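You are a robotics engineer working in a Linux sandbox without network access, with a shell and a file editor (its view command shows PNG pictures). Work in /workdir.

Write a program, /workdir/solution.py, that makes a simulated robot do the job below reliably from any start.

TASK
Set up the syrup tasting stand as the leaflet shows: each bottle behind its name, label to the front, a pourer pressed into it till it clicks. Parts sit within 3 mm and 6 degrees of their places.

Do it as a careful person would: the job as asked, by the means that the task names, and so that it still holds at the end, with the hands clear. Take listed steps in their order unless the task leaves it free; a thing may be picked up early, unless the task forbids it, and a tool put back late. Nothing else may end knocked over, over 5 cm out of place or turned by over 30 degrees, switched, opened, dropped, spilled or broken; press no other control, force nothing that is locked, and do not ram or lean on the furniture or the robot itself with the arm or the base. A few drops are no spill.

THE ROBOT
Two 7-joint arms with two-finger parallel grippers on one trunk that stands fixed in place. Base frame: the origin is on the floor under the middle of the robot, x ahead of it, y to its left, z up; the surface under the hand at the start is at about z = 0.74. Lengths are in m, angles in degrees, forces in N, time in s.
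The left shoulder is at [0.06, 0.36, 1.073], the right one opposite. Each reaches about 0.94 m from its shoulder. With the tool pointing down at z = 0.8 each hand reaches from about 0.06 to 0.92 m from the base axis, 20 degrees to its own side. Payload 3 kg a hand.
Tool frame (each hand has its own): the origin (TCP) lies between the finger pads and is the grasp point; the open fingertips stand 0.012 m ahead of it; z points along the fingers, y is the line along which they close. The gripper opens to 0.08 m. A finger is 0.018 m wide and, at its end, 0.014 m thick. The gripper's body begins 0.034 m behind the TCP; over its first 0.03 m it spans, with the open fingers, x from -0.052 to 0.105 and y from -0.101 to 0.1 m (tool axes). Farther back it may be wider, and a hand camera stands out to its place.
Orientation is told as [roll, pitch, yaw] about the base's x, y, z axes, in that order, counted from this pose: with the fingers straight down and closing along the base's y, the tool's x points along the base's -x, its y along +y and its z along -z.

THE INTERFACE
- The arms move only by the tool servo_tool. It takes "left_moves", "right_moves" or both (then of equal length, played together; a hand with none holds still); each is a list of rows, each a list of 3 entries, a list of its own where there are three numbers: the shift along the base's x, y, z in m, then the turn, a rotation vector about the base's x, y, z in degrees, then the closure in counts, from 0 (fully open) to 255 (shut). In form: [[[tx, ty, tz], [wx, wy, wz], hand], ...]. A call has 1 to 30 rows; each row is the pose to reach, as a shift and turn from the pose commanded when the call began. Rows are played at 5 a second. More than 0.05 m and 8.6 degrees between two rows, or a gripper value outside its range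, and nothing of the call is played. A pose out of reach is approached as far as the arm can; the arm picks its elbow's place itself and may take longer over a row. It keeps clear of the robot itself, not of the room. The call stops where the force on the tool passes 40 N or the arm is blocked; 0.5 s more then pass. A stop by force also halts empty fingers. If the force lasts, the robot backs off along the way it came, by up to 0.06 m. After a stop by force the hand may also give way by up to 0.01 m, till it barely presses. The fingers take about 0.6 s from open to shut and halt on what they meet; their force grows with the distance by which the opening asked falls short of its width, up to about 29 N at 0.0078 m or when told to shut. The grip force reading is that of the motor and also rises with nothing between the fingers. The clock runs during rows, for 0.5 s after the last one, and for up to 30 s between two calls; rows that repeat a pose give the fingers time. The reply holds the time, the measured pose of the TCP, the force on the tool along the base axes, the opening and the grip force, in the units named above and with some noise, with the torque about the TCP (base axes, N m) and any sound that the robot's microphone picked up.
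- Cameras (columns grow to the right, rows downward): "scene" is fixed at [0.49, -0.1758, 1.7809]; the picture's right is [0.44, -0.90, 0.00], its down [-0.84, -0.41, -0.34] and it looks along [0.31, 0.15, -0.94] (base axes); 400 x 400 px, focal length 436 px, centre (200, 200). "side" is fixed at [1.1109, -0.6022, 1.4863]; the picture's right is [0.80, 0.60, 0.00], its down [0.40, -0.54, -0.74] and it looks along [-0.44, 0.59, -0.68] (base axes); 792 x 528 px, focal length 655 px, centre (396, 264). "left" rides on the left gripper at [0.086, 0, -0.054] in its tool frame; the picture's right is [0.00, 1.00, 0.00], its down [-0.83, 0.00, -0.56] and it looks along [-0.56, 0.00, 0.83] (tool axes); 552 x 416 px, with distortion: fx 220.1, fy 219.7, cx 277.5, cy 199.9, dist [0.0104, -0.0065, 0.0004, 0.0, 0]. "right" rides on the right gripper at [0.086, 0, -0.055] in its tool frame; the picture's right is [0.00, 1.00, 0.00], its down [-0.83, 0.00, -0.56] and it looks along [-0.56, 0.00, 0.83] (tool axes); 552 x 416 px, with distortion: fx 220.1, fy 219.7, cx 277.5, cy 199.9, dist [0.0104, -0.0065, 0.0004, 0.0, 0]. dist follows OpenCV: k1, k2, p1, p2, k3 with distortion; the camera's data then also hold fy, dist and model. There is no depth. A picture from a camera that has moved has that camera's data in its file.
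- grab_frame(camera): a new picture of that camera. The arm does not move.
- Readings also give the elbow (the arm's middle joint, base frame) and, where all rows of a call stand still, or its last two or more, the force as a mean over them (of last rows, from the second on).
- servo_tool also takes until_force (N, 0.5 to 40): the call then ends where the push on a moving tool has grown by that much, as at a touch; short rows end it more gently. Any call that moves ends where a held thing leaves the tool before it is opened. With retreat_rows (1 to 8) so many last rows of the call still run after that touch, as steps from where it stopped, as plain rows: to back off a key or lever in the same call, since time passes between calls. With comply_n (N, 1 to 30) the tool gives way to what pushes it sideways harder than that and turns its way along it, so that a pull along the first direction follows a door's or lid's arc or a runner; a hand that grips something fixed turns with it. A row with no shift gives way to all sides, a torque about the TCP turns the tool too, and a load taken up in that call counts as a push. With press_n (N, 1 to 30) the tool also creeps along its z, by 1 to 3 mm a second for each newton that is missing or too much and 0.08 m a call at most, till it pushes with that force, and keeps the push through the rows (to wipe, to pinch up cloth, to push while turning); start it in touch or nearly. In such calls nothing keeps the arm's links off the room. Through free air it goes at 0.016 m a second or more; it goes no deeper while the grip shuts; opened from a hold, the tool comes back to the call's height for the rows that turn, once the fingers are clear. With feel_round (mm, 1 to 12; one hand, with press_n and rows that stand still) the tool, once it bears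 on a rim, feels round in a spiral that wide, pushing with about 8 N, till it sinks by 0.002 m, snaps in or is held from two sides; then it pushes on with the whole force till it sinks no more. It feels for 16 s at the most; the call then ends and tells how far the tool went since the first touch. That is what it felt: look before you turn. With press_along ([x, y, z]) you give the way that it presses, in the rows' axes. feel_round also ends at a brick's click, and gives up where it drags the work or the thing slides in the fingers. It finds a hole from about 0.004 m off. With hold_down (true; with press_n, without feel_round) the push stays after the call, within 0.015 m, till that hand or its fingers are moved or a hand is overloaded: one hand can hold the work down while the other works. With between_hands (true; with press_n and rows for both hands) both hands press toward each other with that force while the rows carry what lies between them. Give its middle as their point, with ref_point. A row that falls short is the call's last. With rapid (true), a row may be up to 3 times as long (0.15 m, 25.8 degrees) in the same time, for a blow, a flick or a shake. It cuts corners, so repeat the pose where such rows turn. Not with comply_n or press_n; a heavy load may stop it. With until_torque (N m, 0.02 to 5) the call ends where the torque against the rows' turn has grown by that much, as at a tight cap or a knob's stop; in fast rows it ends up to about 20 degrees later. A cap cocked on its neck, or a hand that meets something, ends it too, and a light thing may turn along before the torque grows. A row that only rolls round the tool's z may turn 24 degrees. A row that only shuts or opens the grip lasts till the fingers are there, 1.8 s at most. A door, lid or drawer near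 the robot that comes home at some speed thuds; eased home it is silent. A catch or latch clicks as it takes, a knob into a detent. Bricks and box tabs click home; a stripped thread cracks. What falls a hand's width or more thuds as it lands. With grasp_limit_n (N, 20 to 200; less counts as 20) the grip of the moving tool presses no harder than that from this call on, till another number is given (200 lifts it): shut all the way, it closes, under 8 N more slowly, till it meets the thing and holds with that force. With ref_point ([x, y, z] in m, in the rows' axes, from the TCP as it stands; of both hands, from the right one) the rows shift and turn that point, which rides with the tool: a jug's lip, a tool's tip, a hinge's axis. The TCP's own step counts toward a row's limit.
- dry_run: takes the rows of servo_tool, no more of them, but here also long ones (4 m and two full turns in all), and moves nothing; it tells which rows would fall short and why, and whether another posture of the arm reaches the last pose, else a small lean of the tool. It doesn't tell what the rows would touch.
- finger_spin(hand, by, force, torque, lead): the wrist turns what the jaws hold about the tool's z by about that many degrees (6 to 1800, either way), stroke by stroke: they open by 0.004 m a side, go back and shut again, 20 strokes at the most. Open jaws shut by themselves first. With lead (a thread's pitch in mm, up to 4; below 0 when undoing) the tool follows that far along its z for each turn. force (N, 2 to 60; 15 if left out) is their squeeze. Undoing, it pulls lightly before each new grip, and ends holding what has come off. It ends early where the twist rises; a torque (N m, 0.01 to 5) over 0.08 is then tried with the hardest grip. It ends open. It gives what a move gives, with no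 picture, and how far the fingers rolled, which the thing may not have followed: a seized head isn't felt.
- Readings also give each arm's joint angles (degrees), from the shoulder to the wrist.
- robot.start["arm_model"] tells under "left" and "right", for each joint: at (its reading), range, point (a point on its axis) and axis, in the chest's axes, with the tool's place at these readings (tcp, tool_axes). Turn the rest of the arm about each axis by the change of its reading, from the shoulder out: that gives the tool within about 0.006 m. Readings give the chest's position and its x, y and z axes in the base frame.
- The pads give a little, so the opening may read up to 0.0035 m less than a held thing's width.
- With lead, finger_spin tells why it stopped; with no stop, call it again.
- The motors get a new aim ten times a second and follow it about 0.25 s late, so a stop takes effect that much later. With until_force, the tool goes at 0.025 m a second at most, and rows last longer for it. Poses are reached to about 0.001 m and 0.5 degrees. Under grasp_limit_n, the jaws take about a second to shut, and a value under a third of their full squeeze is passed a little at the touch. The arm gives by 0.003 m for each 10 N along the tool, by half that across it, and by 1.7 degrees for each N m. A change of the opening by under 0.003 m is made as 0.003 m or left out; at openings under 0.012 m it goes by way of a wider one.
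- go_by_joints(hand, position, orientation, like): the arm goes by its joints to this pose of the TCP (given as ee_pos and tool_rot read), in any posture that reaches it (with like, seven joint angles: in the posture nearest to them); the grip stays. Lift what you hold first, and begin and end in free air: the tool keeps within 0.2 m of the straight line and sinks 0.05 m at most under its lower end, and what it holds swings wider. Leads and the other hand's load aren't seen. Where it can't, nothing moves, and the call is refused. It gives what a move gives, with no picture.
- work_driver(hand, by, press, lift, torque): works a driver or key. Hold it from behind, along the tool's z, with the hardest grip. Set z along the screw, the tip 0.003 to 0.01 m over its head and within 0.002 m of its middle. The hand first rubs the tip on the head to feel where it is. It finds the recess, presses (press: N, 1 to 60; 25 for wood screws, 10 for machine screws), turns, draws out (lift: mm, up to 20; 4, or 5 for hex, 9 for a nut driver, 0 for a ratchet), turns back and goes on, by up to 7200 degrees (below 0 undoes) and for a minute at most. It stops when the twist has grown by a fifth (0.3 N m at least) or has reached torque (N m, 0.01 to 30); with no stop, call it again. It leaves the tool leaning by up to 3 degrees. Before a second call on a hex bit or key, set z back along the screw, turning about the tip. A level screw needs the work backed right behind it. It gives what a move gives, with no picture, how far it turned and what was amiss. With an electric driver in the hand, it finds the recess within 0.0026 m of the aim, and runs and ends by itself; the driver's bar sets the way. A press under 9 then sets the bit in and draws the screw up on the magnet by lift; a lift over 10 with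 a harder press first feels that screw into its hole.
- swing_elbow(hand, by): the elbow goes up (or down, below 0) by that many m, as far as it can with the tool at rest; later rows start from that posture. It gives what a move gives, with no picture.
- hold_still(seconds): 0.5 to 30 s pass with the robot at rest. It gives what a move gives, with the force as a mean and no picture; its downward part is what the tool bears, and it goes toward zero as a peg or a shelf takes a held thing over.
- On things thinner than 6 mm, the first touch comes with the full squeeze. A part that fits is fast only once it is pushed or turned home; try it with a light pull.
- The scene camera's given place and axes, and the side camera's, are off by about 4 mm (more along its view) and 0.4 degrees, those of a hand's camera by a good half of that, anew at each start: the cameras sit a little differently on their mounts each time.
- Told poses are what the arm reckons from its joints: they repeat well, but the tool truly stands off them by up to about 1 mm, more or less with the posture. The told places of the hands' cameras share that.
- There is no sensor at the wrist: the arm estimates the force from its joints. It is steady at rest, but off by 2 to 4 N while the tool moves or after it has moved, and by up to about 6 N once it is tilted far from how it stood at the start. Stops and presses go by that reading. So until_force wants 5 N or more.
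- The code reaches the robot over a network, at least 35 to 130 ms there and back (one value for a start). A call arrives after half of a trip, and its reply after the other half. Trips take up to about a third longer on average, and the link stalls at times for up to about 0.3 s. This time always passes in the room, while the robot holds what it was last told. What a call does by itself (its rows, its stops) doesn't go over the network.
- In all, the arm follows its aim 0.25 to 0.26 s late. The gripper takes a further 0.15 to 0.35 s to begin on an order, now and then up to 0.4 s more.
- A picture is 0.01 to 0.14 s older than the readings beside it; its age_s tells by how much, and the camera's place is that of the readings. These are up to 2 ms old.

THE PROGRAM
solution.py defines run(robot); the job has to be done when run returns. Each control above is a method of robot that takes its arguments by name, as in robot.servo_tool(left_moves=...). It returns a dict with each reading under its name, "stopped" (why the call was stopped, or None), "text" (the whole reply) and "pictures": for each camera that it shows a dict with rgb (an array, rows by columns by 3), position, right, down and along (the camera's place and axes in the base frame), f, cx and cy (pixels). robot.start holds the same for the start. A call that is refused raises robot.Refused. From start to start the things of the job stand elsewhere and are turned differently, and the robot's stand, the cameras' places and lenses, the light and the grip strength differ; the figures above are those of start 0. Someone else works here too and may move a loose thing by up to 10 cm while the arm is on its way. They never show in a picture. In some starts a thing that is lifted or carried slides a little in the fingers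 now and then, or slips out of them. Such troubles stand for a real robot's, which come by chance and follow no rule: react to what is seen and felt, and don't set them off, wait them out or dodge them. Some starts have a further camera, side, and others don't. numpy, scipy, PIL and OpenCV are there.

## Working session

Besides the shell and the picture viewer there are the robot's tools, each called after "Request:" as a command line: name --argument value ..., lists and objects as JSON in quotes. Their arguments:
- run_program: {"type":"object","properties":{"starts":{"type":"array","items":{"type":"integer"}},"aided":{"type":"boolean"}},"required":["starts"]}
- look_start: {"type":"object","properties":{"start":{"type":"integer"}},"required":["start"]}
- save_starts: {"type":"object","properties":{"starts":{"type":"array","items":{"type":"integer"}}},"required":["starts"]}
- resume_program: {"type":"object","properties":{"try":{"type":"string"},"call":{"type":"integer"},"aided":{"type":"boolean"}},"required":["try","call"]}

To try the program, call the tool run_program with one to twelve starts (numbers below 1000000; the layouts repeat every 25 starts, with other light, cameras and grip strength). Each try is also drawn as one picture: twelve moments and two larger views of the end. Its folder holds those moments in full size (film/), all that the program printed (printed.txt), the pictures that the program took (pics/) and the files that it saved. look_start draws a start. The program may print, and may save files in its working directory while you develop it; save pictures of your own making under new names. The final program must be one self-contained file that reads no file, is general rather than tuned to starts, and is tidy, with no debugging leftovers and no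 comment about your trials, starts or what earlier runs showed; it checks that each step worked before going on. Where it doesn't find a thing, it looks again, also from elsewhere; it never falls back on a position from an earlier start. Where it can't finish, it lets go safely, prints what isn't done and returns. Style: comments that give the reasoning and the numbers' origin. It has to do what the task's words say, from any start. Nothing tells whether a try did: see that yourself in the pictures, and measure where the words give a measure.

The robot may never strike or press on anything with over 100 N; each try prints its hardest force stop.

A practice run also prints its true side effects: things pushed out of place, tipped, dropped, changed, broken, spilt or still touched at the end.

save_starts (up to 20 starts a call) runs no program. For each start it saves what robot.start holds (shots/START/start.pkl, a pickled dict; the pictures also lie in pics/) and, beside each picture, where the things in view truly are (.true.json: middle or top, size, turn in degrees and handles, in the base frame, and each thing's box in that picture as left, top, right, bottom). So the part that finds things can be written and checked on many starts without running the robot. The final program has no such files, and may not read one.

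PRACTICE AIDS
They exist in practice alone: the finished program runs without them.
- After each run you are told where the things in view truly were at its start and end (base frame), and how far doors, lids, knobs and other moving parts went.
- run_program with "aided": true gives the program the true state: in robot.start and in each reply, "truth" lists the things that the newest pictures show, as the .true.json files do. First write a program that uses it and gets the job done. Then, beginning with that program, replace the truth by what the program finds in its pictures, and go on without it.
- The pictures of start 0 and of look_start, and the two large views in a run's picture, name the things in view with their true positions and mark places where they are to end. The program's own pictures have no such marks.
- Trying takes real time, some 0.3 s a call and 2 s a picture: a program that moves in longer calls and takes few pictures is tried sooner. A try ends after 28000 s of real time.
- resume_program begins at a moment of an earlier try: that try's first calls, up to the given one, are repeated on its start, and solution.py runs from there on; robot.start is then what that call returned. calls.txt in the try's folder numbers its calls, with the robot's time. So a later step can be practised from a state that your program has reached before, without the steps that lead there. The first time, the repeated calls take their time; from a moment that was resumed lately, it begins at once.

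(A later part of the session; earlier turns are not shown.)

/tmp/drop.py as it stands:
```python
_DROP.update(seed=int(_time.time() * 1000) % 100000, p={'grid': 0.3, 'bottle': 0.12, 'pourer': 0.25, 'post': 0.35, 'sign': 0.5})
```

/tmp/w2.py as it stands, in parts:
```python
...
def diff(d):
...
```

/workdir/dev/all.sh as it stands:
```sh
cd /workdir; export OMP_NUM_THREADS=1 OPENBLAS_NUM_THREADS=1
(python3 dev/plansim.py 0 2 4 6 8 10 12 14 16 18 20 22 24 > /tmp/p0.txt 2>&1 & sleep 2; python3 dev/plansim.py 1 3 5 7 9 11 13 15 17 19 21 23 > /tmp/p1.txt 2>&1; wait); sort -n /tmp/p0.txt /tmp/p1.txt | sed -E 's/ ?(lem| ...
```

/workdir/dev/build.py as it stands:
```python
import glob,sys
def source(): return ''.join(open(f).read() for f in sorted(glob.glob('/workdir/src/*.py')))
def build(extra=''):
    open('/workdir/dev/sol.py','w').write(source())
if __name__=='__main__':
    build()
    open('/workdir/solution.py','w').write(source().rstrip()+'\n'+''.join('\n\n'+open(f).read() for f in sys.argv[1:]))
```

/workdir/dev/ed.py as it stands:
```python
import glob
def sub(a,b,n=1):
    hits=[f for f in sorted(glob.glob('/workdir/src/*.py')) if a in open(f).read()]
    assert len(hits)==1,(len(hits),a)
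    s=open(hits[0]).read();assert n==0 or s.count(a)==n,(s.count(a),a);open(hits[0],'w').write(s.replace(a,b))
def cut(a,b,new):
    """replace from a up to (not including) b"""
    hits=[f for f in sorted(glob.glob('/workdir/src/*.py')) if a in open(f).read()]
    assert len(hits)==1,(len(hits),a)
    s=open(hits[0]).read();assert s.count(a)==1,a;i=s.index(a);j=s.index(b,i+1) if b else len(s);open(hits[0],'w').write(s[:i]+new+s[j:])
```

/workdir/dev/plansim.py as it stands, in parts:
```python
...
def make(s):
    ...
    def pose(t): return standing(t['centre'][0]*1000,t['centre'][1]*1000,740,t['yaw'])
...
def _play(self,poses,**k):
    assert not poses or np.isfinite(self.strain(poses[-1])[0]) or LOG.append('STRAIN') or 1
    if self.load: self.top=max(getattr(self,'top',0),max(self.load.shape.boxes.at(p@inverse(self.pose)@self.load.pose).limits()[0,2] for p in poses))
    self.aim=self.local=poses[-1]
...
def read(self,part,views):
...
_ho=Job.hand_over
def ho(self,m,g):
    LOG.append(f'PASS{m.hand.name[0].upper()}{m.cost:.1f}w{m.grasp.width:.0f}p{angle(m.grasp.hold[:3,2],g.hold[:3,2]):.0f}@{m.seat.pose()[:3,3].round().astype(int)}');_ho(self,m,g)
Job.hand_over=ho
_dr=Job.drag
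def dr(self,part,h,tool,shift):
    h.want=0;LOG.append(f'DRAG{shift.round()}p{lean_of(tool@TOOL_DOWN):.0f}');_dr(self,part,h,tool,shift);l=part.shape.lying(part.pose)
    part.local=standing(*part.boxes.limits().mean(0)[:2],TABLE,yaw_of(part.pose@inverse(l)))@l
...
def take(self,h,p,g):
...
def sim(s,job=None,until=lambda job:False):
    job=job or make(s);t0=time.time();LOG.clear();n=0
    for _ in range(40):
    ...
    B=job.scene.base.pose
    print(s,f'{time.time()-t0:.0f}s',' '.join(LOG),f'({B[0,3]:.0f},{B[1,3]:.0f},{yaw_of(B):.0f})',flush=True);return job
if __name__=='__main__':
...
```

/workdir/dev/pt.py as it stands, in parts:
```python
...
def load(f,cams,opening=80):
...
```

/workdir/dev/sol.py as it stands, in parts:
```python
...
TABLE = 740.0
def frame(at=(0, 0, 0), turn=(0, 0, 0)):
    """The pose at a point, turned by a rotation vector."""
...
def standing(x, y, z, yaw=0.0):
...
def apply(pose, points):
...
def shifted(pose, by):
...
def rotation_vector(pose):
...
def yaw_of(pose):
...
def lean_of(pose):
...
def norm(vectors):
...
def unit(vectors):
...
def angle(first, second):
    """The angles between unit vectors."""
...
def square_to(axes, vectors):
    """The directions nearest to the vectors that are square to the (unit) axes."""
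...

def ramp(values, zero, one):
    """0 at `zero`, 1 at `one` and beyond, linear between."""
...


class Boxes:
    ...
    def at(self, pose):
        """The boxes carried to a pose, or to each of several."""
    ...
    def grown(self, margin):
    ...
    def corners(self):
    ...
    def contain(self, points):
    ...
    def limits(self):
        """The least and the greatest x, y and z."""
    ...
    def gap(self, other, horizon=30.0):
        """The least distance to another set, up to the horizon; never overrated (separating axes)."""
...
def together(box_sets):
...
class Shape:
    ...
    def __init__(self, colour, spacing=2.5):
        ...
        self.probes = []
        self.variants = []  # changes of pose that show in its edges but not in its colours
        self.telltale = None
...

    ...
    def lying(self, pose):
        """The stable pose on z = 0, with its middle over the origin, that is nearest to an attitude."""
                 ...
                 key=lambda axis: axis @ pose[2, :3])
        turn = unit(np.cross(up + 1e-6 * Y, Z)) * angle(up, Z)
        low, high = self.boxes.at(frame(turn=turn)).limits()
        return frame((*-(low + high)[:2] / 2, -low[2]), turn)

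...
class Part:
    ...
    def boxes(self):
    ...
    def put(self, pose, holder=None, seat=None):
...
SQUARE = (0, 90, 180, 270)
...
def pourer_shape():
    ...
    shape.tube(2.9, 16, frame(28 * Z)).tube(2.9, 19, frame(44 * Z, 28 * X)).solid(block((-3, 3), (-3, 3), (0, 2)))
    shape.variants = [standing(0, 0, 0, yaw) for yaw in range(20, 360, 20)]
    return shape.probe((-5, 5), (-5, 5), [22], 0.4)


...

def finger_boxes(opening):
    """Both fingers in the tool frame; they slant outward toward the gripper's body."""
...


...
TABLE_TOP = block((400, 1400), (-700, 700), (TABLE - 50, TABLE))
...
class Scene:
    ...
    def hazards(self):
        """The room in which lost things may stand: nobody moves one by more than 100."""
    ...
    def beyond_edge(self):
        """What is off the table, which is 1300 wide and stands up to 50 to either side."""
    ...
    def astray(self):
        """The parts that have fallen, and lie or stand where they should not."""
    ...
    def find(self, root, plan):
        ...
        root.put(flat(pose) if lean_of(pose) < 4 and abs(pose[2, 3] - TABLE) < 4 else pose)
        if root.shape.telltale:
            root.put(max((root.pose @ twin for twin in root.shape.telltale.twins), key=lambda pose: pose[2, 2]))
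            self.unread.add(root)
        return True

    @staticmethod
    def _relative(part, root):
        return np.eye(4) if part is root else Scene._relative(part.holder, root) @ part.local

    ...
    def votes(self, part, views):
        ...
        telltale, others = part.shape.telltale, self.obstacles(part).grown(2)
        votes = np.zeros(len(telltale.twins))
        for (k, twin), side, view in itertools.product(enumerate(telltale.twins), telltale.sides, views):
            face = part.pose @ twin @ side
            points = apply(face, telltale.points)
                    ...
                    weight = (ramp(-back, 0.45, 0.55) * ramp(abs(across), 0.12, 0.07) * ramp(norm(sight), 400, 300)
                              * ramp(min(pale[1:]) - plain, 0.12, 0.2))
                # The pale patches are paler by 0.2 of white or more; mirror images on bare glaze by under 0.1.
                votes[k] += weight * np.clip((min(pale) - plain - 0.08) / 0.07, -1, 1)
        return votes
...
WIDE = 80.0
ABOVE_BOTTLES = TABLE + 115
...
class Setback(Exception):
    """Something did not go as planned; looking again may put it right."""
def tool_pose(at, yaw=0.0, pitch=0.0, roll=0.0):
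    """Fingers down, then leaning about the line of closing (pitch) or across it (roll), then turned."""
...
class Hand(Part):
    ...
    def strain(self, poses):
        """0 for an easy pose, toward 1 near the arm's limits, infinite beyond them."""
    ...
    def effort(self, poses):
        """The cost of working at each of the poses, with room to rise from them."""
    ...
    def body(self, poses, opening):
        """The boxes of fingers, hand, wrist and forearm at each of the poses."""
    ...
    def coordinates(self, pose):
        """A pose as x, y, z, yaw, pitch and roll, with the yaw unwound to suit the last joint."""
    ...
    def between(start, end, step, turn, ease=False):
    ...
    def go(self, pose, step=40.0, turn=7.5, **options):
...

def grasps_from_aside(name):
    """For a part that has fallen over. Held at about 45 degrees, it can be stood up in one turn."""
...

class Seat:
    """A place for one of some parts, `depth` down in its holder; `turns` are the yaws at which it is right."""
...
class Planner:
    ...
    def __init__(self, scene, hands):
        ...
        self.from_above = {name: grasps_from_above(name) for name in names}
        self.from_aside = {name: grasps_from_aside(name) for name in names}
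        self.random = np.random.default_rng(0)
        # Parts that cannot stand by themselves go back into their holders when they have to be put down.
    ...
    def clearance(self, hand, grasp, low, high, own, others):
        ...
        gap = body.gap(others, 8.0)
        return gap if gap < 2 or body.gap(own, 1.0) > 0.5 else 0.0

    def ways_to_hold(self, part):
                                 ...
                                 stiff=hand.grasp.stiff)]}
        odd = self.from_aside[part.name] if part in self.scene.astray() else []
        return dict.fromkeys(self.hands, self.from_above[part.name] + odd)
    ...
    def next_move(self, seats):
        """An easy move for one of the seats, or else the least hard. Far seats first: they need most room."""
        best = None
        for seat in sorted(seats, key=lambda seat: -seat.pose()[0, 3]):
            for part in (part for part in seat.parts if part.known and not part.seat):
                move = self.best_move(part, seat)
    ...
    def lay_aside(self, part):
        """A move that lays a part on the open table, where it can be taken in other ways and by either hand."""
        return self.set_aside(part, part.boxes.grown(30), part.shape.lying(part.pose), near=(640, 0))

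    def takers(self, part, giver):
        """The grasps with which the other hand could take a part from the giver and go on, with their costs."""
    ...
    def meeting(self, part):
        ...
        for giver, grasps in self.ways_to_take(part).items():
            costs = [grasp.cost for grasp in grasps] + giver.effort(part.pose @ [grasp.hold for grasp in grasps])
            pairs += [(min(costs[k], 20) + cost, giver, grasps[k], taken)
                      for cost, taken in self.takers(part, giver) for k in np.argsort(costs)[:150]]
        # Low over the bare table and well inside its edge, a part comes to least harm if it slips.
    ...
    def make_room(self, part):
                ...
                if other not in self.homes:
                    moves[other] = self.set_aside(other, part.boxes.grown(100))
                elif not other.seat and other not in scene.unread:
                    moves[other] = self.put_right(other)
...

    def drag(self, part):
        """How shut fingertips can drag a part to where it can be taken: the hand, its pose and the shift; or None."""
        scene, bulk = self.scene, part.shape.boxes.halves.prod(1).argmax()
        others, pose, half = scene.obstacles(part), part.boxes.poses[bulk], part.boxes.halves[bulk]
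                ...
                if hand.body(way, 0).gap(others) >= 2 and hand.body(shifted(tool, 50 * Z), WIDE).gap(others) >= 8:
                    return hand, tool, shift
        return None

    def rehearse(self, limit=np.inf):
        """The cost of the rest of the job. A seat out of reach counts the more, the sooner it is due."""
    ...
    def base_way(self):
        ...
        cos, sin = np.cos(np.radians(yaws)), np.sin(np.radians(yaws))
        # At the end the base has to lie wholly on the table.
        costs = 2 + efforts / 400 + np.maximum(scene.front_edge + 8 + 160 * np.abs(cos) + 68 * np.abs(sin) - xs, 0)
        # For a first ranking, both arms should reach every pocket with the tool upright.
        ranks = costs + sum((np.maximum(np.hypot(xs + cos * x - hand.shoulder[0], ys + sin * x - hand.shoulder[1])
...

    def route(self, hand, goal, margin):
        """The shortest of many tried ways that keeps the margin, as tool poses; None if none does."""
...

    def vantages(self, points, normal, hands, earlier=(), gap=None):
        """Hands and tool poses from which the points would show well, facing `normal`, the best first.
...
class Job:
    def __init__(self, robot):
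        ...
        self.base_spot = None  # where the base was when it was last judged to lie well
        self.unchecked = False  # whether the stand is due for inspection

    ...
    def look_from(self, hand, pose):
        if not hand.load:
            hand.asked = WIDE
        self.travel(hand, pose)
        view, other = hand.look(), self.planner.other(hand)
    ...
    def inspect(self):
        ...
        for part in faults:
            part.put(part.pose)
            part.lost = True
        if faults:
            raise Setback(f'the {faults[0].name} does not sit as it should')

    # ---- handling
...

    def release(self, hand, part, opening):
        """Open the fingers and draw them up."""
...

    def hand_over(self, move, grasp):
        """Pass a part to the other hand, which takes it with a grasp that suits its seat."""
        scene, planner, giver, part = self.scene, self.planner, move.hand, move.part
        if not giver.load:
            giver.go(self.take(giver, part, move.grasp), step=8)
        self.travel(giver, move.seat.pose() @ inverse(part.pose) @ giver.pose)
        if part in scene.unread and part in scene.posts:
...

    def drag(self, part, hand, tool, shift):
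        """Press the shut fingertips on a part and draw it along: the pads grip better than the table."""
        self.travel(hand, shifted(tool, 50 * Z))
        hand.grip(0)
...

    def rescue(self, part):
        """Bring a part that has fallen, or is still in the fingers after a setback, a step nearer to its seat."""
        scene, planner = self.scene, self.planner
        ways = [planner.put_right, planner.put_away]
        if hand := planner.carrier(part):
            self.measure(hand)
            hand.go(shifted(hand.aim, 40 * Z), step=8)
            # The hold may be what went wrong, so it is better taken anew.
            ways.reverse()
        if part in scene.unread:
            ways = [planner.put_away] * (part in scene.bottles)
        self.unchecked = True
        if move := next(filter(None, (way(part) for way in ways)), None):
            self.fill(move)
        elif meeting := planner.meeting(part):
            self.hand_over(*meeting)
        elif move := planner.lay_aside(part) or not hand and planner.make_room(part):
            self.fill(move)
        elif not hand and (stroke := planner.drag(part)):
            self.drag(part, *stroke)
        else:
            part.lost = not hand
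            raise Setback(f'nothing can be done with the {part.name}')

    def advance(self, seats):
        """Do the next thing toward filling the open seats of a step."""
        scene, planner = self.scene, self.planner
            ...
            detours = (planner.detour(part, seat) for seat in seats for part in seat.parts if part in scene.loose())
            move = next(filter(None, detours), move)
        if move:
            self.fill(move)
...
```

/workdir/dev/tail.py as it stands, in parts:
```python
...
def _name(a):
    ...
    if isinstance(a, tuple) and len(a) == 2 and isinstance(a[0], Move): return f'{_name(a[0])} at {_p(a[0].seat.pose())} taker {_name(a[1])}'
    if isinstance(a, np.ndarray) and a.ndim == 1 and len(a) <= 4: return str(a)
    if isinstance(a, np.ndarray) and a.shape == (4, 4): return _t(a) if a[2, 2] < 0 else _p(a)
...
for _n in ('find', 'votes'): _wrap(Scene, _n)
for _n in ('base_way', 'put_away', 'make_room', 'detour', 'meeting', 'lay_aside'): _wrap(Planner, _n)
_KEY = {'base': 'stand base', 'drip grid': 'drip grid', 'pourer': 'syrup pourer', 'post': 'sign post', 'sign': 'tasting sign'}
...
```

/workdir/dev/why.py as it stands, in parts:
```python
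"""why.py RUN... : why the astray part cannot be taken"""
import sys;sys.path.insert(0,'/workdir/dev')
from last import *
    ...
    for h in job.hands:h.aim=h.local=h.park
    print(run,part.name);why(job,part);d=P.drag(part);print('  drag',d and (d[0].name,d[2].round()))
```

```bash
cd /workdir && cp -r src src_019 && cat > /tmp/e.py <<'EOF'
import sys;sys.path.insert(0,'/workdir/dev')
from ed import *
# --- grasps for fallen parts
cut('def grasps_from_aside(name):','class Seat:','''def grasps_from_aside(name, pose):
    """For a part that has fallen over into that pose. Held at about 45 degrees, it can be stood up in one turn."""
    across_y, across_x = (0, 180), (90, 270)
    around = np.degrees(np.arctan2(pose[2, 1], pose[2, 0])) + np.add.outer(across_y, (0, -15, 15, -30, 30)).ravel()
    # Where it can be held: a pose on its axis, the width, the yaws, how far the TCP may be off the axis, and a cost.
    places = {
        'bottle': [(frame(z * Z), *hold) for z, *hold in (
            (62, 38.5, SQUARE, (4, 24), 0), (38, 38.5, SQUARE, (4, 24), 0.5), (90, 20.8, around, (2, 9), 3))],
        'pourer': [(frame(18 * Z), 20.5, around, (1.5, 9), 0), (frame(38 * Z), 6, around, (2, 9), 2),
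                   (frame((0, -3, 31), 90 * Y), 61, across_x, (2, 9), 2)],
        'post': [(frame((87.5 + z) * Z), 17.5, SQUARE, (3, 14), abs(z) / 30) for z in (0, -30, 30, -70, 70)],
        'grid': [(frame((x, 0, 8), 90 * Y), *side, abs(x) / 60) for x in (0, -50, 50, -100, 100)
                 for side in ((29.4, across_y, (7, 14)), (16, across_x, (6, 20)))],
        'sign': [(frame((x, 0, 30), 90 * Y), *side, abs(x) / 60) for x in (-40, 40, -80, 80, -120, 120)
                 for side in ((3.5, across_y, (12, 28)), (60, across_x, (12.5, 13)))]}
    grasps = []
    for place, width, yaws, (least, most), cost in places.get(name.split()[-1], ()):
        for yaw, pitch, side, spare in itertools.product(yaws, (30, 45, 65, 90, 115, 135), (-1, 1), (18, 10)):
            turned = place @ standing(0, 0, 0, yaw)
            hold, out = turned @ tool_pose(0 * X, 0, side * pitch), side * turned[:3, 0]
            if angle((pose @ hold)[:3, 2], -Z) < 70:
                sunk = TABLE + 2.2 - finger_boxes(width + spare).at(pose @ hold).limits()[0, 2]
                # Where something is in the way, the fingers reach less deep or open less wide.
                for offset in np.arange(max(least, sunk / max(pose[2, :3] @ out, 0.1)), most, (most - least) / 3):
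                    grasps.append(Grasp(shifted(hold, offset * out), width + spare, width,
                                        cost + (offset / most) ** 2 + 0.6 * (spare < 18), False,
                                        flush=name == 'sign' and width == 60))
    return grasps


''')
sub('''        self.from_aside = {name: grasps_from_aside(name) for name in names}
''','')
sub('odd = self.from_aside[part.name] if part in self.scene.astray() else []','odd = grasps_from_aside(part.name, part.pose) if part in self.scene.astray() else []')
sub('''def finger_boxes(opening):''','''@functools.cache
def finger_boxes(opening):''')
sub('''        return gap if gap < 2 or body.gap(own, 1.0) > 0.5 else 0.0
''','''        return gap if gap < 2 or body.gap(own, 1.0) > (0.5 if grasp.stiff else -2) else 0.0
''')
sub('''        self.variants = []  #''','''        self.rolls = False
        self.variants = []  #''')
sub('''    shape.variants = [standing(0, 0, 0, yaw) for yaw in range(20, 360, 20)]
''','''    shape.rolls, shape.variants = True, [standing(0, 0, 0, yaw) for yaw in range(20, 360, 20)]
''')
sub('''        turn = unit(np.cross(up + 1e-6 * Y, Z)) * angle(up, Z)
''','''        up = square_to(Z, pose[2, :3] + 1e-6 * X) if self.rolls else up
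        turn = unit(np.cross(up + 1e-6 * Y, Z)) * angle(up, Z)
''')
cut('''        return self.set_aside(part, part.boxes.grown(30), part.shape.lying''','''    def takers''','''        # Fingers that reach below the part have to let go of it a little above the table.
        rests = (shifted(part.shape.lying(part.pose), height * Z) for height in (0, 5, 10))
        return first(self.set_aside(part, part.boxes.grown(30), rest, near=(640, 0)) for rest in rests)

''')
sub('''def ramp(values, zero, one):''','''def first(candidates):
    """The first that is not None, if any."""
    return next(filter(None, candidates), None)


def ramp(values, zero, one):''')
sub('''            move = next(filter(None, detours), move)
''','''            move = first(detours) or move
''')
# --- make_room has to be reversible
sub('''                    moves[other] = self.set_aside(other, part.boxes.grown(100))
''','''                    back = other.seat and functools.partial(self.best_move, other, other.seat)
                    moves[other] = self.set_aside(other, part.boxes.grown(100), onward=back)
''')
# --- order of seats
sub('''        """An easy move for one of the seats, or else the least hard. Far seats first: they need most room."""
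        best = None
        for seat in sorted(seats, key=lambda seat: -seat.pose()[0, 3]):
''','''        """An easy move for one of the seats, or else the least hard. With the seats that are furthest from
        the parts filled first, no part has to be carried over another."""
        best, store = None, np.mean([part.pose[:3, 3] for seat in seats for part in seat.parts if not part.seat], 0)
        for seat in sorted(seats, key=lambda seat: -norm(seat.pose()[:3, 3] - store)):
''')
# --- routes
cut('''    def route(self, hand, goal, margin):''','''    def vantages''','''    def ways(self, hand, goal):
        """Ways worth trying from where the hand is to a goal, as lists of coordinates."""
        random, (a, b) = self.random, map(hand.coordinates, (hand.aim, goal))

        def level(at, z, lean=1):
            return np.r_[at[:2], z, at[3], lean * at[4:]]

        yield [a, b]
        # Up, across and down. A long turn is easier on the wrist with the tool upright.
        for top, lean in itertools.product(max(a[2], b[2]) + np.arange(0, 260, 20), (1, 0.5, 0)):
            yield [a, level(a, top, lean), level(b, top, lean), b]
        # A leaning hand comes and goes best along its fingers.
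        for out, back in itertools.product((0, 60, 120), (0, 60, 120, 200)):
            yield [a, a - np.r_[out * hand.aim[:3, 2], 0, 0, 0], b - np.r_[back * goal[:3, 2], 0, 0, 0], b]
        for count, low in itertools.product((1, 2) * 150, (False, True) if hand.load else (False,)):
            vias = a + np.sort(random.uniform(-0.2, 1.2, (count, 6)).clip(0, 1), 0) * (b - a)
            vias += random.normal(0, (60, 45, 0, 15, 0, 0), (count, 6))
            vias[:, 2] += random.uniform(0, 200)
            vias[:, 4:] *= min(1, random.uniform(0, 3))
            if low:
                # Round things rather than over them, rising only next to the goal.
                z = min(a[2], b[2]) + max(0, random.uniform(-30, 70))
                vias = [level(a, max(a[2], z)), *(level(via, z) for via in vias),
                        level(vias[-1], max(b[2], z)), level(b, max(b[2], z))]
            yield [a, *vias, b]

    def route(self, hand, goal, margin):
        """The best of many tried ways that keeps the margin, as tool poses; None if none does."""
        start, carried = hand.aim, hand.carried
        obstacles = self.scene.obstacles(hand) + self.scene.hazards() + self.in_the_way(hand) + TABLE_TOP

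        def room(poses):
            return (hand.body(poses, hand.opening if hand.load else WIDE) + carried.at(poses)).gap(obstacles, margin)

        def near_ends(points):
            return [(norm(offsets) < 40) | (norm(offsets[:, :2]) < 1)
                    for offsets in (points - end[:3, 3] for end in (start, goal))]

        at_ends = room([start]), room([goal])
        if at_ends[1] < 2:
            return None
        hanging, rated = min(start[2, 3] - carried.at(start).corners()[..., 2].min(initial=start[2, 3] - 12), 200), []
        for way in self.ways(hand, goal):
            way = np.array([way[0], *(b for a, b in itertools.pairwise(way) if norm(b - a) > 0.01)])
            legs = np.diff(way, axis=0)
            points = way[:-1, None, :3] + legs[:, None, :3] * np.linspace(0.05, 0.95, 10)[:, None]
            x, _, z = (points - hanging * Z).T
            # The lower a load is carried, and the further from the table's edge, the less harm a fall does.
            # An empty hand stays above the bottles' height instead, since someone may move one at any time.
            risk = ((z - TABLE) / 40 * (1 + ramp(x - self.scene.front_edge, 170, 50)) if hand.load
                    else 3 * ramp(z, ABOVE_BOTTLES, ABOVE_BOTTLES - 15) * norm(unit(legs[:, :3])[:, :2]))
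            cost = (1 + risk.mean(0)) @ norm(legs[:, :3]) + np.abs(legs[:, 3:]).sum() + 40 * len(legs)
            rated.append((cost, way, points.reshape(-1, 3)))
        for _, way, points in sorted(rated, key=lambda entry: entry[0]):
            # A quick test of the lowest point alone rules most ways out.
            if obstacles.grown(margin - 1).contain(points[~np.any(near_ends(points), 0)] - hanging * Z).any():
                continue
            poses = np.array([start, *(pose for leg in itertools.pairwise(way) for pose in hand.between(*leg, 12, 5))])
            reached = np.isfinite(hand.strain(poses))
            # Next to its ends and straight above them, a way cannot be asked to have more room than they have.
            wanted = np.minimum(*(np.where(near, least, margin)
                                  for near, least in zip(near_ends(poses[:, :3, 3]), at_ends)))
            if reached[reached.argmax():].all() and all(
                    room(poses[wanted == least]) >= least - 0.5 for least in np.unique(wanted)[::-1]):
                return [tool_pose(at[:3], *at[3:]) for at in way[1:]] or [goal]
        return None

''')
sub('''    def release(self, hand, part, opening):''','''    def pick_up(self, move):
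        """Take a part, unless it is in the fingers already, and lift it just clear of what is round it."""
        hand = move.hand
        if not hand.load:
            high, obstacles = self.take(hand, move.part, move.grasp), self.scene.obstacles(move.part) + TABLE_TOP
            poses = hand.between(hand.coordinates(hand.aim), hand.coordinates(high), 4, 90)
            hand.go(next((pose for pose in poses if hand.carried.at(pose).gap(obstacles) > 20), high), step=8)

    def release(self, hand, part, opening):''')
sub('''        if not hand.load:
            hand.go(self.take(hand, part, move.grasp), step=8)
''','''        self.pick_up(move)
''')
sub('''        if not giver.load:
            giver.go(self.take(giver, part, move.grasp), step=8)
''','''        self.pick_up(move)
''')
# --- posts
sub('''        if root.shape.telltale:
            root.put(max((root.pose @ twin for twin in root.shape.telltale.twins), key=lambda pose: pose[2, 2]))
            self.unread.add(root)
''','''        if root.shape.telltale:
            twins = [root.pose @ twin for twin in root.shape.telltale.twins]
            # A post that has not fallen over has had no chance to turn round.
            stayed = [pose for pose in twins
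                      if root in self.posts and lean_of(last) < 20 and norm(rotation_vector(pose @ inverse(last))) < 40]
            root.put(max(stayed or twins, key=lambda pose: pose[2, 2]))
            self.unread |= set() if stayed else {root}
''')
sub('''                              * ramp(min(pale[1:]) - plain, 0.12, 0.2))
''','''                              * ramp(min(pale[1:]) - plain, 0.12, 0.2))
                    weight *= not posts.cut(view.eye, view.eye - 3 * sight[None]).any()
''')
sub('''        votes = np.zeros(len(telltale.twins))
''','''        votes = np.zeros(len(telltale.twins))
        posts = together(post.boxes.grown(2) for post in self.posts if post.known and post is not part)
''')
sub('''            part.put(part.pose)
            part.lost = True
        if faults:
''','''            part.put(part.pose)
            part.lost = True
            scene.unread |= {part} if part.shape.telltale else set()
        if faults:
''')
# --- rescue
cut('''    def rescue(self, part):''','''    def advance''','''    def rescue(self, part):
        """Bring a part that has fallen, or is still in the fingers after a setback, a step nearer to its seat."""
        scene, planner = self.scene, self.planner
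        # Each remedy is a plan and the way to carry it out.
        remedies = [(planner.put_right, self.fill), (planner.put_away, self.fill), (planner.meeting, self.hand_over),
                    (planner.lay_aside, self.fill), (planner.stroke, self.drag), (planner.make_room, self.fill)]
        if hand := planner.carrier(part):
            if not self.failed:
                hand.go(shifted(hand.aim, 30 * Z), step=8)
            self.measure(hand)
            # The hold may be what went wrong, so it is better taken anew.
            remedies = [remedies[k] for k in (1, 0, 2, 3)]
        if part in scene.unread:
            barred = [planner.put_right] + [planner.put_away] * (part not in scene.bottles)
            remedies = [remedy for remedy in remedies if remedy[0] not in barred]
        self.unchecked = True
        for plan, act in sorted(remedies, key=lambda remedy: self.failed.count(remedy[0]) // 2):
            if found := plan(part):
                self.failed.append(plan)
                act(found)
                self.failed.clear()
                return
        part.lost = not hand
        raise Setback(f'nothing can be done with the {part.name}')

''')
sub('''        self.unchecked = False  # whether''','''        self.failed = []  # the remedies that have come to nothing since one last worked
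        self.unchecked = False  # whether''')
sub('''    def hand_over(self, move, grasp):
        """Pass a part to the other hand, which takes it with a grasp that suits its seat."""
        scene, planner, giver, part = self.scene, self.planner, move.hand, move.part
''','''    def hand_over(self, meeting):
        """Pass a part to the other hand, which takes it with a grasp that suits its seat."""
        move, grasp = meeting
        scene, planner, giver, part = self.scene, self.planner, move.hand, move.part
''')
sub('''    def drag(self, part, hand, tool, shift):
        """Press the shut fingertips on a part and draw it along: the pads grip better than the table."""
''','''    def drag(self, stroke):
        """Press the shut fingertips on a part and draw it along: the pads grip better than the table."""
        part, hand, tool, shift = stroke
''')
sub('''    def drag(self, part):
        """How shut fingertips can drag a part to where it can be taken: the hand, its pose and the shift; or None."""
''','''    def stroke(self, part):
        """How shut fingertips can drag a part to where it can be taken: part, hand, tool and shift; or None."""
''')
sub('return hand, tool, shift','return part, hand, tool, shift')
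EOF
python3 /tmp/e.py && python3 - <<'EOF'
import re
f='/workdir/dev/plansim.py';s=open(f).read()
s=s.replace("def ho(self,m,g):\n","def ho(self,mg):\n    m,g=mg\n").replace("_ho(self,m,g)","_ho(self,mg)")
s=s.replace("def dr(self,part,h,tool,shift):\n","def dr(self,st):\n    part,h,tool,shift=st\n").replace("_dr(self,part,h,tool,shift)","_dr(self,st)")
s=s.replace("    if self.load: self.top=","    if self.load and not k: PATHS.append((self.load.name,[self.load.shape.boxes.at(p@inverse(self.pose)@self.load.pose).limits()[0,2]-740 for p in poses]))\n    if self.load: self.top=")
s=s.replace("job=job or make(s);t0=time.time();","job=job or make(s);PATHS.clear();t0=time.time();")
s=s.replace("f'({B[0,3]:.0f},{B[1,3]:.0f},{yaw_of(B):.0f})',flush","f'({B[0,3]:.0f},{B[1,3]:.0f},{yaw_of(B):.0f})',[f'{len(z)}r{np.mean(z):.0f}' for n in ('bottle','pourer','post') if (z:=sum((zz for m,zz in PATHS if n in m),[]))],flush")
open(f,'w').write(s)
f='/workdir/dev/why.py';s=open(f).read();s=s.replace('P.drag(','P.stroke(').replace('(d[0].name,d[2].round())','(d[1].name,d[3].round()),[(f.__name__,bool(f(part))) for f in (P.put_right,P.meeting,P.lay_aside)]').replace('[:12]','[:5]');open(f,'w').write(s)
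EOF
python3 dev/build.py && OMP_NUM_THREADS=1 python3 dev/why.py 019_start55 019_start56 019_start59 019_start50 | cut -c1-330; OMP_NUM_THREADS=1 python3 dev/plansim.py 0 1
```

```text
019_start55 pourer
  left [('reach', 364), ('w6 a:pourer f:base f:caramel b h:caramel b h:pourer', 4), ('w6 a:pourer f:base f:caramel b f:own h:caramel b h:pourer', 4), ('w6 a:pourer f:base f:caramel b h:caramel b h:drip grid h:pourer', 2), ('w6 f:base f:caramel b f:own h:base h:caramel b h:drip grid h:pourer', 6)]
  right [('w20 ', 3), ('reach', 107), ('w20 f:own', 4), ('w6 f:base', 8), ('w20 f:base', 14)]
  drag None [('put_right', False), ('meeting', False), ('lay_aside', True)]
019_start56 pourer
  left [('reach', 96)]
  right [('reach', 78), ('w6 f:own', 4), ('w6 a:post h:post', 1), ('w6 a:post f:own h:post', 3), ('w20 a:post f:post bloc h:post', 6)]
  drag None [('put_right', False), ('meeting', False), ('lay_aside', True)]
019_start59 pourer
  left [('reach', 38), ('w20 a:grape bot a:pourer f:base h:base h:caramel b h:grape bot h:pourer h:table', 2)]
  right [('reach', 18), ('w20 a:post h:post', 4), ('w6 a:post f:own h:post', 2), ('w20 a:post h:post h:post bloc', 2), ('w20 a:post h:post h:post bloc h:table', 2)]
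  drag None [('put_right', False), ('meeting', False), ('lay_aside', False)]
019_start50 pourer
  left [('w6 ', 9), ('w20 ', 7), ('reach', 52), ('w6 f:own', 12), ('w20 f:own', 7)]
  right [('w6 ', 9), ('w20 ', 2), ('reach', 51), ('w20 f:own', 2), ('w6 h:drip grid', 1)]
  drag ('left', array([  9., -49.,   0.])) [('put_right', False), ('meeting', True), ('lay_aside', True)]
0 14s driR1.5 PARK-lemL0.7 BASE(830,-134,10)[r15:0.1] carL0.4 graL0.0 minL0.0 rosL0.0 lemL0.0 pouR0.0 pouR0.0 pouR0.1 pouR0.0 pouR0.0 posR0.4 posR0.0 sigL0.6 (638,-38,-80) ['144r47', '124r86', '36r40']
1 13s driL0.3 BASE(745,1,-92)[r15:0.1] carL0.0 graL0.0 rosL0.0 lemR0.9 minL0.0 pouR0.0 pouR0.0 pouR0.0 pouR0.0 pouR0.0 posR1.0 posR0.4 sigL0.2 (613,1,-92) ['124r51', '117r82', '38r40']
```

```bash
cd /workdir && cat > /tmp/e.py <<'EOF'
import sys;sys.path.insert(0,'/workdir/dev')
from ed import *
sub('''                                        flush=name == 'sign' and width == 60))
    return grasps
''','''                                        flush=name == 'sign' and width == 60))
    if name == 'pourer':
        # Jaws that come askew turn so light and short a part square as they close.
        for grasp, skew in itertools.product([g for g in grasps if g.opening == 38.5], (-40, -20, 20, 40)):
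            tip = frame(18 * Z, skew * pose[2, :3]) @ frame(-18 * Z)
            grasps.append(Grasp(grasp.hold, 42, grasp.width, grasp.cost + abs(skew) / 15, False, tip))
    return grasps
''')
sub('''            costs = [grasp.cost for grasp in grasps] + giver.effort(part.pose @ [grasp.hold for grasp in grasps])
''','''            costs = [grasp.cost for grasp in grasps] + giver.effort(
                part.pose @ [grasp.tip @ grasp.hold for grasp in grasps])
''')
cut('''        scene, bulk = self.scene, part.shape.boxes.halves.prod(1).argmax()''','''    def rehearse''','''        scene, random, bulk = self.scene, self.random, part.shape.boxes.halves.prod(1).argmax()
        others, pose, half = scene.obstacles(part) + TABLE_TOP, part.boxes.poses[bulk], part.boxes.halves[bulk]
        options, fallback = [], None
        for share, yaw, pitch, roll in random.uniform((-0.9, 0, -45, -20), (0.9, 360, 45, 20), (800, 4)):
            on_top = apply(pose, share * (half - half.min()) * (half == half.max())) + half.min() * Z
            tool = tool_pose(on_top, yaw, pitch, roll) @ frame(-12 * Z)
            for hand in self.hands:
                cost = abs(share) + abs(roll) / 20 + hand.effort(tool[None])[0]
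                if (np.isfinite(cost) and hand.body([tool, shifted(tool, 25 * Z)], 0).gap(others) >= 3
                        and hand.body(shifted(tool, 50 * Z), WIDE).gap(others) >= 6):
                    options.append((cost, hand, tool))
        options.sort(key=lambda option: option[0])
        middle, lying = part.boxes.limits().mean(0), part.shape.lying(part.pose)
        lying = standing(*middle[:2], TABLE, yaw_of(part.pose @ inverse(lying))) @ lying
        sinks = max(0, (middle - part.shape.boxes.at(lying).limits().mean(0))[2]) * Z
        for length, heading in itertools.product((50, 90, 140, 200, 25), random.permutation(range(0, 360, 20))):
            shift = apply(standing(0, 0, 0, heading), length * X)
            shifts, end = np.array([frame(share * shift) for share in np.linspace(0, 1, 9)]), shifted(lying, shift)
            boxes = part.shape.boxes.at(end)
            if (boxes.gap(scene.obstacles(part)) < 3 or boxes.gap(scene.beyond_edge()) < 20
                    or part.boxes.at(shifts).gap(others) < min(part.boxes.gap(others), 0) - 2):
                continue
            ways = ((hand, np.array([*shifts @ tool, shifted(tool, shift - sinks)])) for _, hand, tool in options[:80])
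            stroke = first((part, hand, way[0], shift) for hand, way in ways
                           if np.isfinite(hand.strain(way)).all() and hand.body(way, 0).gap(others) >= 2)
            with self.imagining():
                part.put(end)
                if stroke and sum(map(len, self.ways_to_take(part).values())) >= 10:
                    return stroke
            # Any other place is at least a new chance.
            fallback = fallback or stroke
        return fallback

''')
EOF
python3 /tmp/e.py && python3 dev/build.py && time OMP_NUM_THREADS=1 python3 dev/why.py 019_start55 019_start56 019_start59 019_start50 | cut -c1-200 | grep -v left
```

```text
019_start55 pourer
  right [('w20 ', 3), ('reach', 156), ('w20 f:own', 4), ('w6 f:base', 8), ('w20 f:base', 17)]
  drag ('right', array([50.,  0.,  0.])) [('put_right', False), ('meeting', False), ('lay_aside', True)]
019_start56 pourer
  right [('reach', 137), ('w6 f:own', 4), ('w6 a:post h:post', 1), ('w20 a:post h:post', 6), ('w6 a:post f:own h:post', 3)]
  drag None [('put_right', False), ('meeting', False), ('lay_aside', True)]
019_start59 pourer
  right [('reach', 38), ('w20 a:post h:post', 12), ('w6 a:post f:own h:post', 2), ('w20 a:post f:base h:post', 7), ('w20 a:post h:post h:post bloc', 3)]
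  drag ('right', array([ -9., -49.,   0.])) [('put_right', False), ('meeting', False), ('lay_aside', False)]
019_start50 pourer
  right [('w6 ', 9), ('w20 ', 14), ('reach', 89), ('w20 f:own', 2), ('w20 f:base', 4)]
real	0m22.740s
user	0m22.408s
sys	0m0.279s
```

```bash
cd /workdir && sed -i 's/driL0.3/driL0.3/; s/ ?(lem|ros|min|gra|car)L0\\.\[0-9\]/ ?(lem|ros|min|gra|car)L0\\.[0-9]/' dev/all.sh && timeout 575 bash dev/all.sh | sed 's/\^19[0-9]//g' | cut -c1-200
```

```text
0 16s driR1.5 PARK- BASE(830,-134,10)[r15:0.1] sigL0.6 (638,-38,-80) ['144r47', '124r86', '36r40']
1 16s driL0.3 BASE(745,1,-92)[r15:0.1] lemR0.9 posR1.0 sigL0.2 (613,1,-92) ['124r51', '117r82', '38r40']
2 17s driR0.5 BASE(801,-211,4)[r15:0.1] carR0.0 graR0.2 PARK-^168 sigL2.2 (633,-139,-98) ['132r56', '119r78', '36r41']
3 16s driR0.8 PARK-lemL1.4 BASE(816,-87,-175)[r15:0.1] sigL0.7 (612,-15,-91) ['123r38', '108r80', '38r41']
4 14s driL0.3 BASE(721,19,-80)[l15:0.1] sigL2.6 (625,19,-86) ['121r38', '111r90', '36r40']
5 15s driL0.3 BASE(748,-9,-95)[r15:0.1]^153 pouR1.0 sigL3.4 (628,-57,-95) ['136r33', '114r90', '35r41']
6 27s PARK-driR2.0 BASE(811,25,13)[l15:0.6] driR0.0 PARK- posR1.4 sigL0.2 (643,73,-77) ['144r42', '114r79', '39r41']
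7 15s driL0.0 BASE(738,-37,-89)[r15:0.1] posR1.0 posR1.3 sigL0.6 (654,-37,-83) ['103r40', '103r85', '51r42']
8 15s PARK-driL2.6 driR2.5 BASE(908,-183,24)[r15:0.6] sigL0.2 (608,-27,-90) ['121r42', '121r83', '40r42']
9 19s driL0.0 BASE(717,23,-86)[l15:0.1] PARK-^168 PARK-^156 sigL0.6 (645,-13,-86) ['154r61', '114r87', '35r41']
10 13s driR1.7 BASE(848,-40,-163)[r15:0.6] sigL0.4 (620,-52,-91) ['116r39', '106r82', '35r41']
11 17s driR0.8 PARK-lemL1.1 BASE(807,-116,170)[r15:0.1] pouR1.1 posR1.8 sigL0.9 (663,-8,-112) ['179r46', '121r88', '37r41']
12 17s PARK-driR7.0^203 driR0.3^208 BASE(702,-35,-87)[l15:0.1] pouR2.5c sigL0.7 (618,-35,-93) ['113r38', '112r86', '36r41']
13 16s driR2.0 BASE(887,-73,-20)[r15:0.6] BASE(695,-61,-68)[l15:0.1] carL1.0^155 sigL1.0 (659,-61,-80) ['106r37', '103r85', '37r41']
14 13s driL0.0 BASE(714,88,-85)[l15:0.1] rosL1.0 posR1.1 posR3.2p30 sigL0.6 (630,112,-85) ['121r37', '105r83', '43r42']
15 14s driL0.0 BASE(754,-3,-92)[r15:0.1] pouR1.0 posR1.1 posR2.4p30 sigL0.7 (646,-3,-104) ['122r50', '114r87', '34r40']
16 15s driR0.4 PARK-carL1.0^167 BASE(838,-192,2)[r15:0.1]^159^154 pouR1.0 sigL0.5 (622,-84,-88) ['146r58', '115r88', '39r41']
17 13s driL0.0 BASE(768,0,-95)[r15:0.1] graL1.1 posR1.0 sigL1.2 (624,24,-95) ['97r42', '117r82', '39r41']
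18 14s driR0.0 BASE(787,-28,-80)[r15:0.1]^154 posR1.3 sigL2.0 (643,-40,-92) ['105r35', '109r81', '51r42']
19 13s driL0.0 BASE(710,12,-88)[l15:0.1] posR1.0 sigL0.2 (662,-12,-94) ['126r43', '113r82', '33r40']
20 13s driL1.9 BASE(841,-22,158)[r15:0.6] sigL0.7 (613,26,-88) ['113r39', '112r91', '36r41']
21 14s driR1.1 BASE(850,-48,-14)[r15:0.6] rosL1.2^150 sigL0.2 (658,12,-74) ['131r39', '101r85', '47r44']
22 16s driR0.8 PARK-lemL1.4 BASE(833,-55,-23)[r15:0.6] lemL1.4 sigL0.2 (641,5,-83) ['184r31', '105r88', '38r41']
23 13s driL0.0 BASE(757,81,-92)[l15:0.1] carL1.1 posR2.0 sigL1.7 (637,81,-80) ['111r34', '114r80', '40r42']
24 24s BASE(676,25,-100)[l15:0.1] PARK-driL6.3 driL0.0^150 pouR2.5c sigL1.6 (616,25,-88) ['107r37', '123r83', '36r41']
```

```bash
cd /workdir && cat > /tmp/e.py <<'EOF'
import sys;sys.path.insert(0,'/workdir/dev')
from ed import *
sub('''        # At the end the base has to lie wholly on the table.
        costs = 2 + efforts / 400 + np.maximum(scene.front_edge + 8 + 160 * np.abs(cos) + 68 * np.abs(sin) - xs, 0)
''','''        # At the end the base has to lie wholly on the table, best with a strip before it to catch what may fall.
        strips = xs - 160 * np.abs(cos) - 68 * np.abs(sin) - scene.front_edge
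        costs = 2 + efforts / 400 + np.maximum(8 - strips, 0) + 3 * ramp(strips, 80, 0)
''')
EOF
python3 /tmp/e.py; timeout 575 bash dev/all.sh | sed 's/\^1[0-9][0-9]//g; s/\[.[0-9]*r.*//' | cut -c1-200
```

```text
0 17s driR1.5 PARK- BASE(830,-134,10)[r15:0.6] graR0.0 sigL1.0 (662,-62,-92) 
1 16s driL0.3 BASE(745,1,-92)[r15:0.1] lemR0.9 posR1.0 sigL0.2 (661,-11,-92) 
2 19s driR0.5 PARK- BASE(801,-211,4)[r15:0.1] carL2.3 PARK- sigL1.2 (645,-79,-92) 
3 17s driR0.8 PARK-lemL1.4 BASE(816,-87,-175)[r15:0.1] pouR2.5c sigL0.7 (648,-15,-91) 
4 15s driL0.3 BASE(721,19,-80)[l15:0.1] posR1.0 sigL2.6 (661,-17,-92) 
5 17s driL0.3 BASE(748,-9,-95)[r15:0.1] carL1.0 pouR2.5c sigL3.4 (664,-57,-89) 
6 29s PARK-driR2.0 BASE(811,25,13)[l15:0.6] driR0.0 PARK- posR1.8 sigL0.2 (619,73,-89) 
7 15s driL0.0 BASE(738,-37,-89)[r15:0.1] posR1.0 posR1.3 sigL0.6 (654,-37,-89) 
8 17s PARK-driL2.6 driR2.5 BASE(908,-183,24)[r15:0.6] sigL0.2 (620,-27,-90) 
9 20s driL0.0 BASE(717,23,-86)[l15:0.1] PARK- PARK- sigL0.6 (633,-1,-92) 
10 15s driR1.7 BASE(848,-40,-163)[r15:0.6] sigL0.4 (656,-16,-91) 
11 19s driR0.8 PARK-lemL1.0 PARK- BASE(807,-116,170)[r15:0.1] carL1.0 sigL2.2 (675,-44,-88) 
12 17s PARK-driR7.0^203 driR0.3^208 BASE(702,-35,-87)[l15:0.1] graR0.0 posR1.3 sigL2.1 (690,-35,-93) 
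13 16s driR2.0 BASE(887,-73,-20)[r15:0.6] BASE(731,-49,-56)[l15:0.1]^203 sigL1.2 (659,-61,-92) 
14 14s driL0.0 BASE(714,88,-85)[l15:0.1] PARK- posR1.1 posR2.1p30 sigL0.6 (690,52,-67) 
15 14s driL0.0 BASE(754,-3,-92)[l15:0.1] posR1.1 posR2.4p30 sigL1.0 (682,-3,-92) 
16 17s driR0.4 PARK-carL1.0 BASE(838,-192,2)[r15:0.1] PARK- carR0.0 sigL1.5 (670,-84,-88) 
17 13s driL0.0 BASE(768,0,-95)[l15:0.1] graL1.1 posR1.2 sigL1.2 (660,12,-89) 
18 14s driR0.0 BASE(787,-28,-80)[r15:0.1] posR1.3 sigL2.0 (655,-40,-92) 
19 13s driL0.0 BASE(710,12,-88)[l15:0.1] sigL0.2 (650,-0,-88) 
20 14s driL1.9 BASE(841,-22,158)[r15:0.6] sigL0.7 (661,-22,-88) 
21 15s driR1.1 BASE(850,-48,-14)[r15:0.6] rosL1.2 posR1.6 sigL0.2 (658,12,-92) 
22 19s driR0.8 PARK-lemL1.4 PARK- BASE(833,-55,-23)[r15:0.6] lemL1.3 posR1.0 sigL0.2 (665,-19,-89) 
23 15s driL0.0 BASE(757,81,-92)[l15:0.1] carL1.1 posR2.4p30 sigL1.7 (625,81,-92) 
24 26s BASE(676,25,-100)[l15:0.1] PARK-driL6.4 driL0.4 pouR2.5c sigL2.2 (628,25,-88) 
```

```bash
cd /workdir && sed -i "s/'meeting', 'lay_aside')/'meeting', 'lay_aside', 'stroke')/; s/    if isinstance(a, np.ndarray) and a.ndim == 1/    if isinstance(a, tuple) and len(a) == 4 and isinstance(a[0], Part): return ' '.join(map(_name, a))\n&/" dev/tail.py && python3 dev/build.py dev/tail.py /tmp/drop.py
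```

```text
(no output)
```

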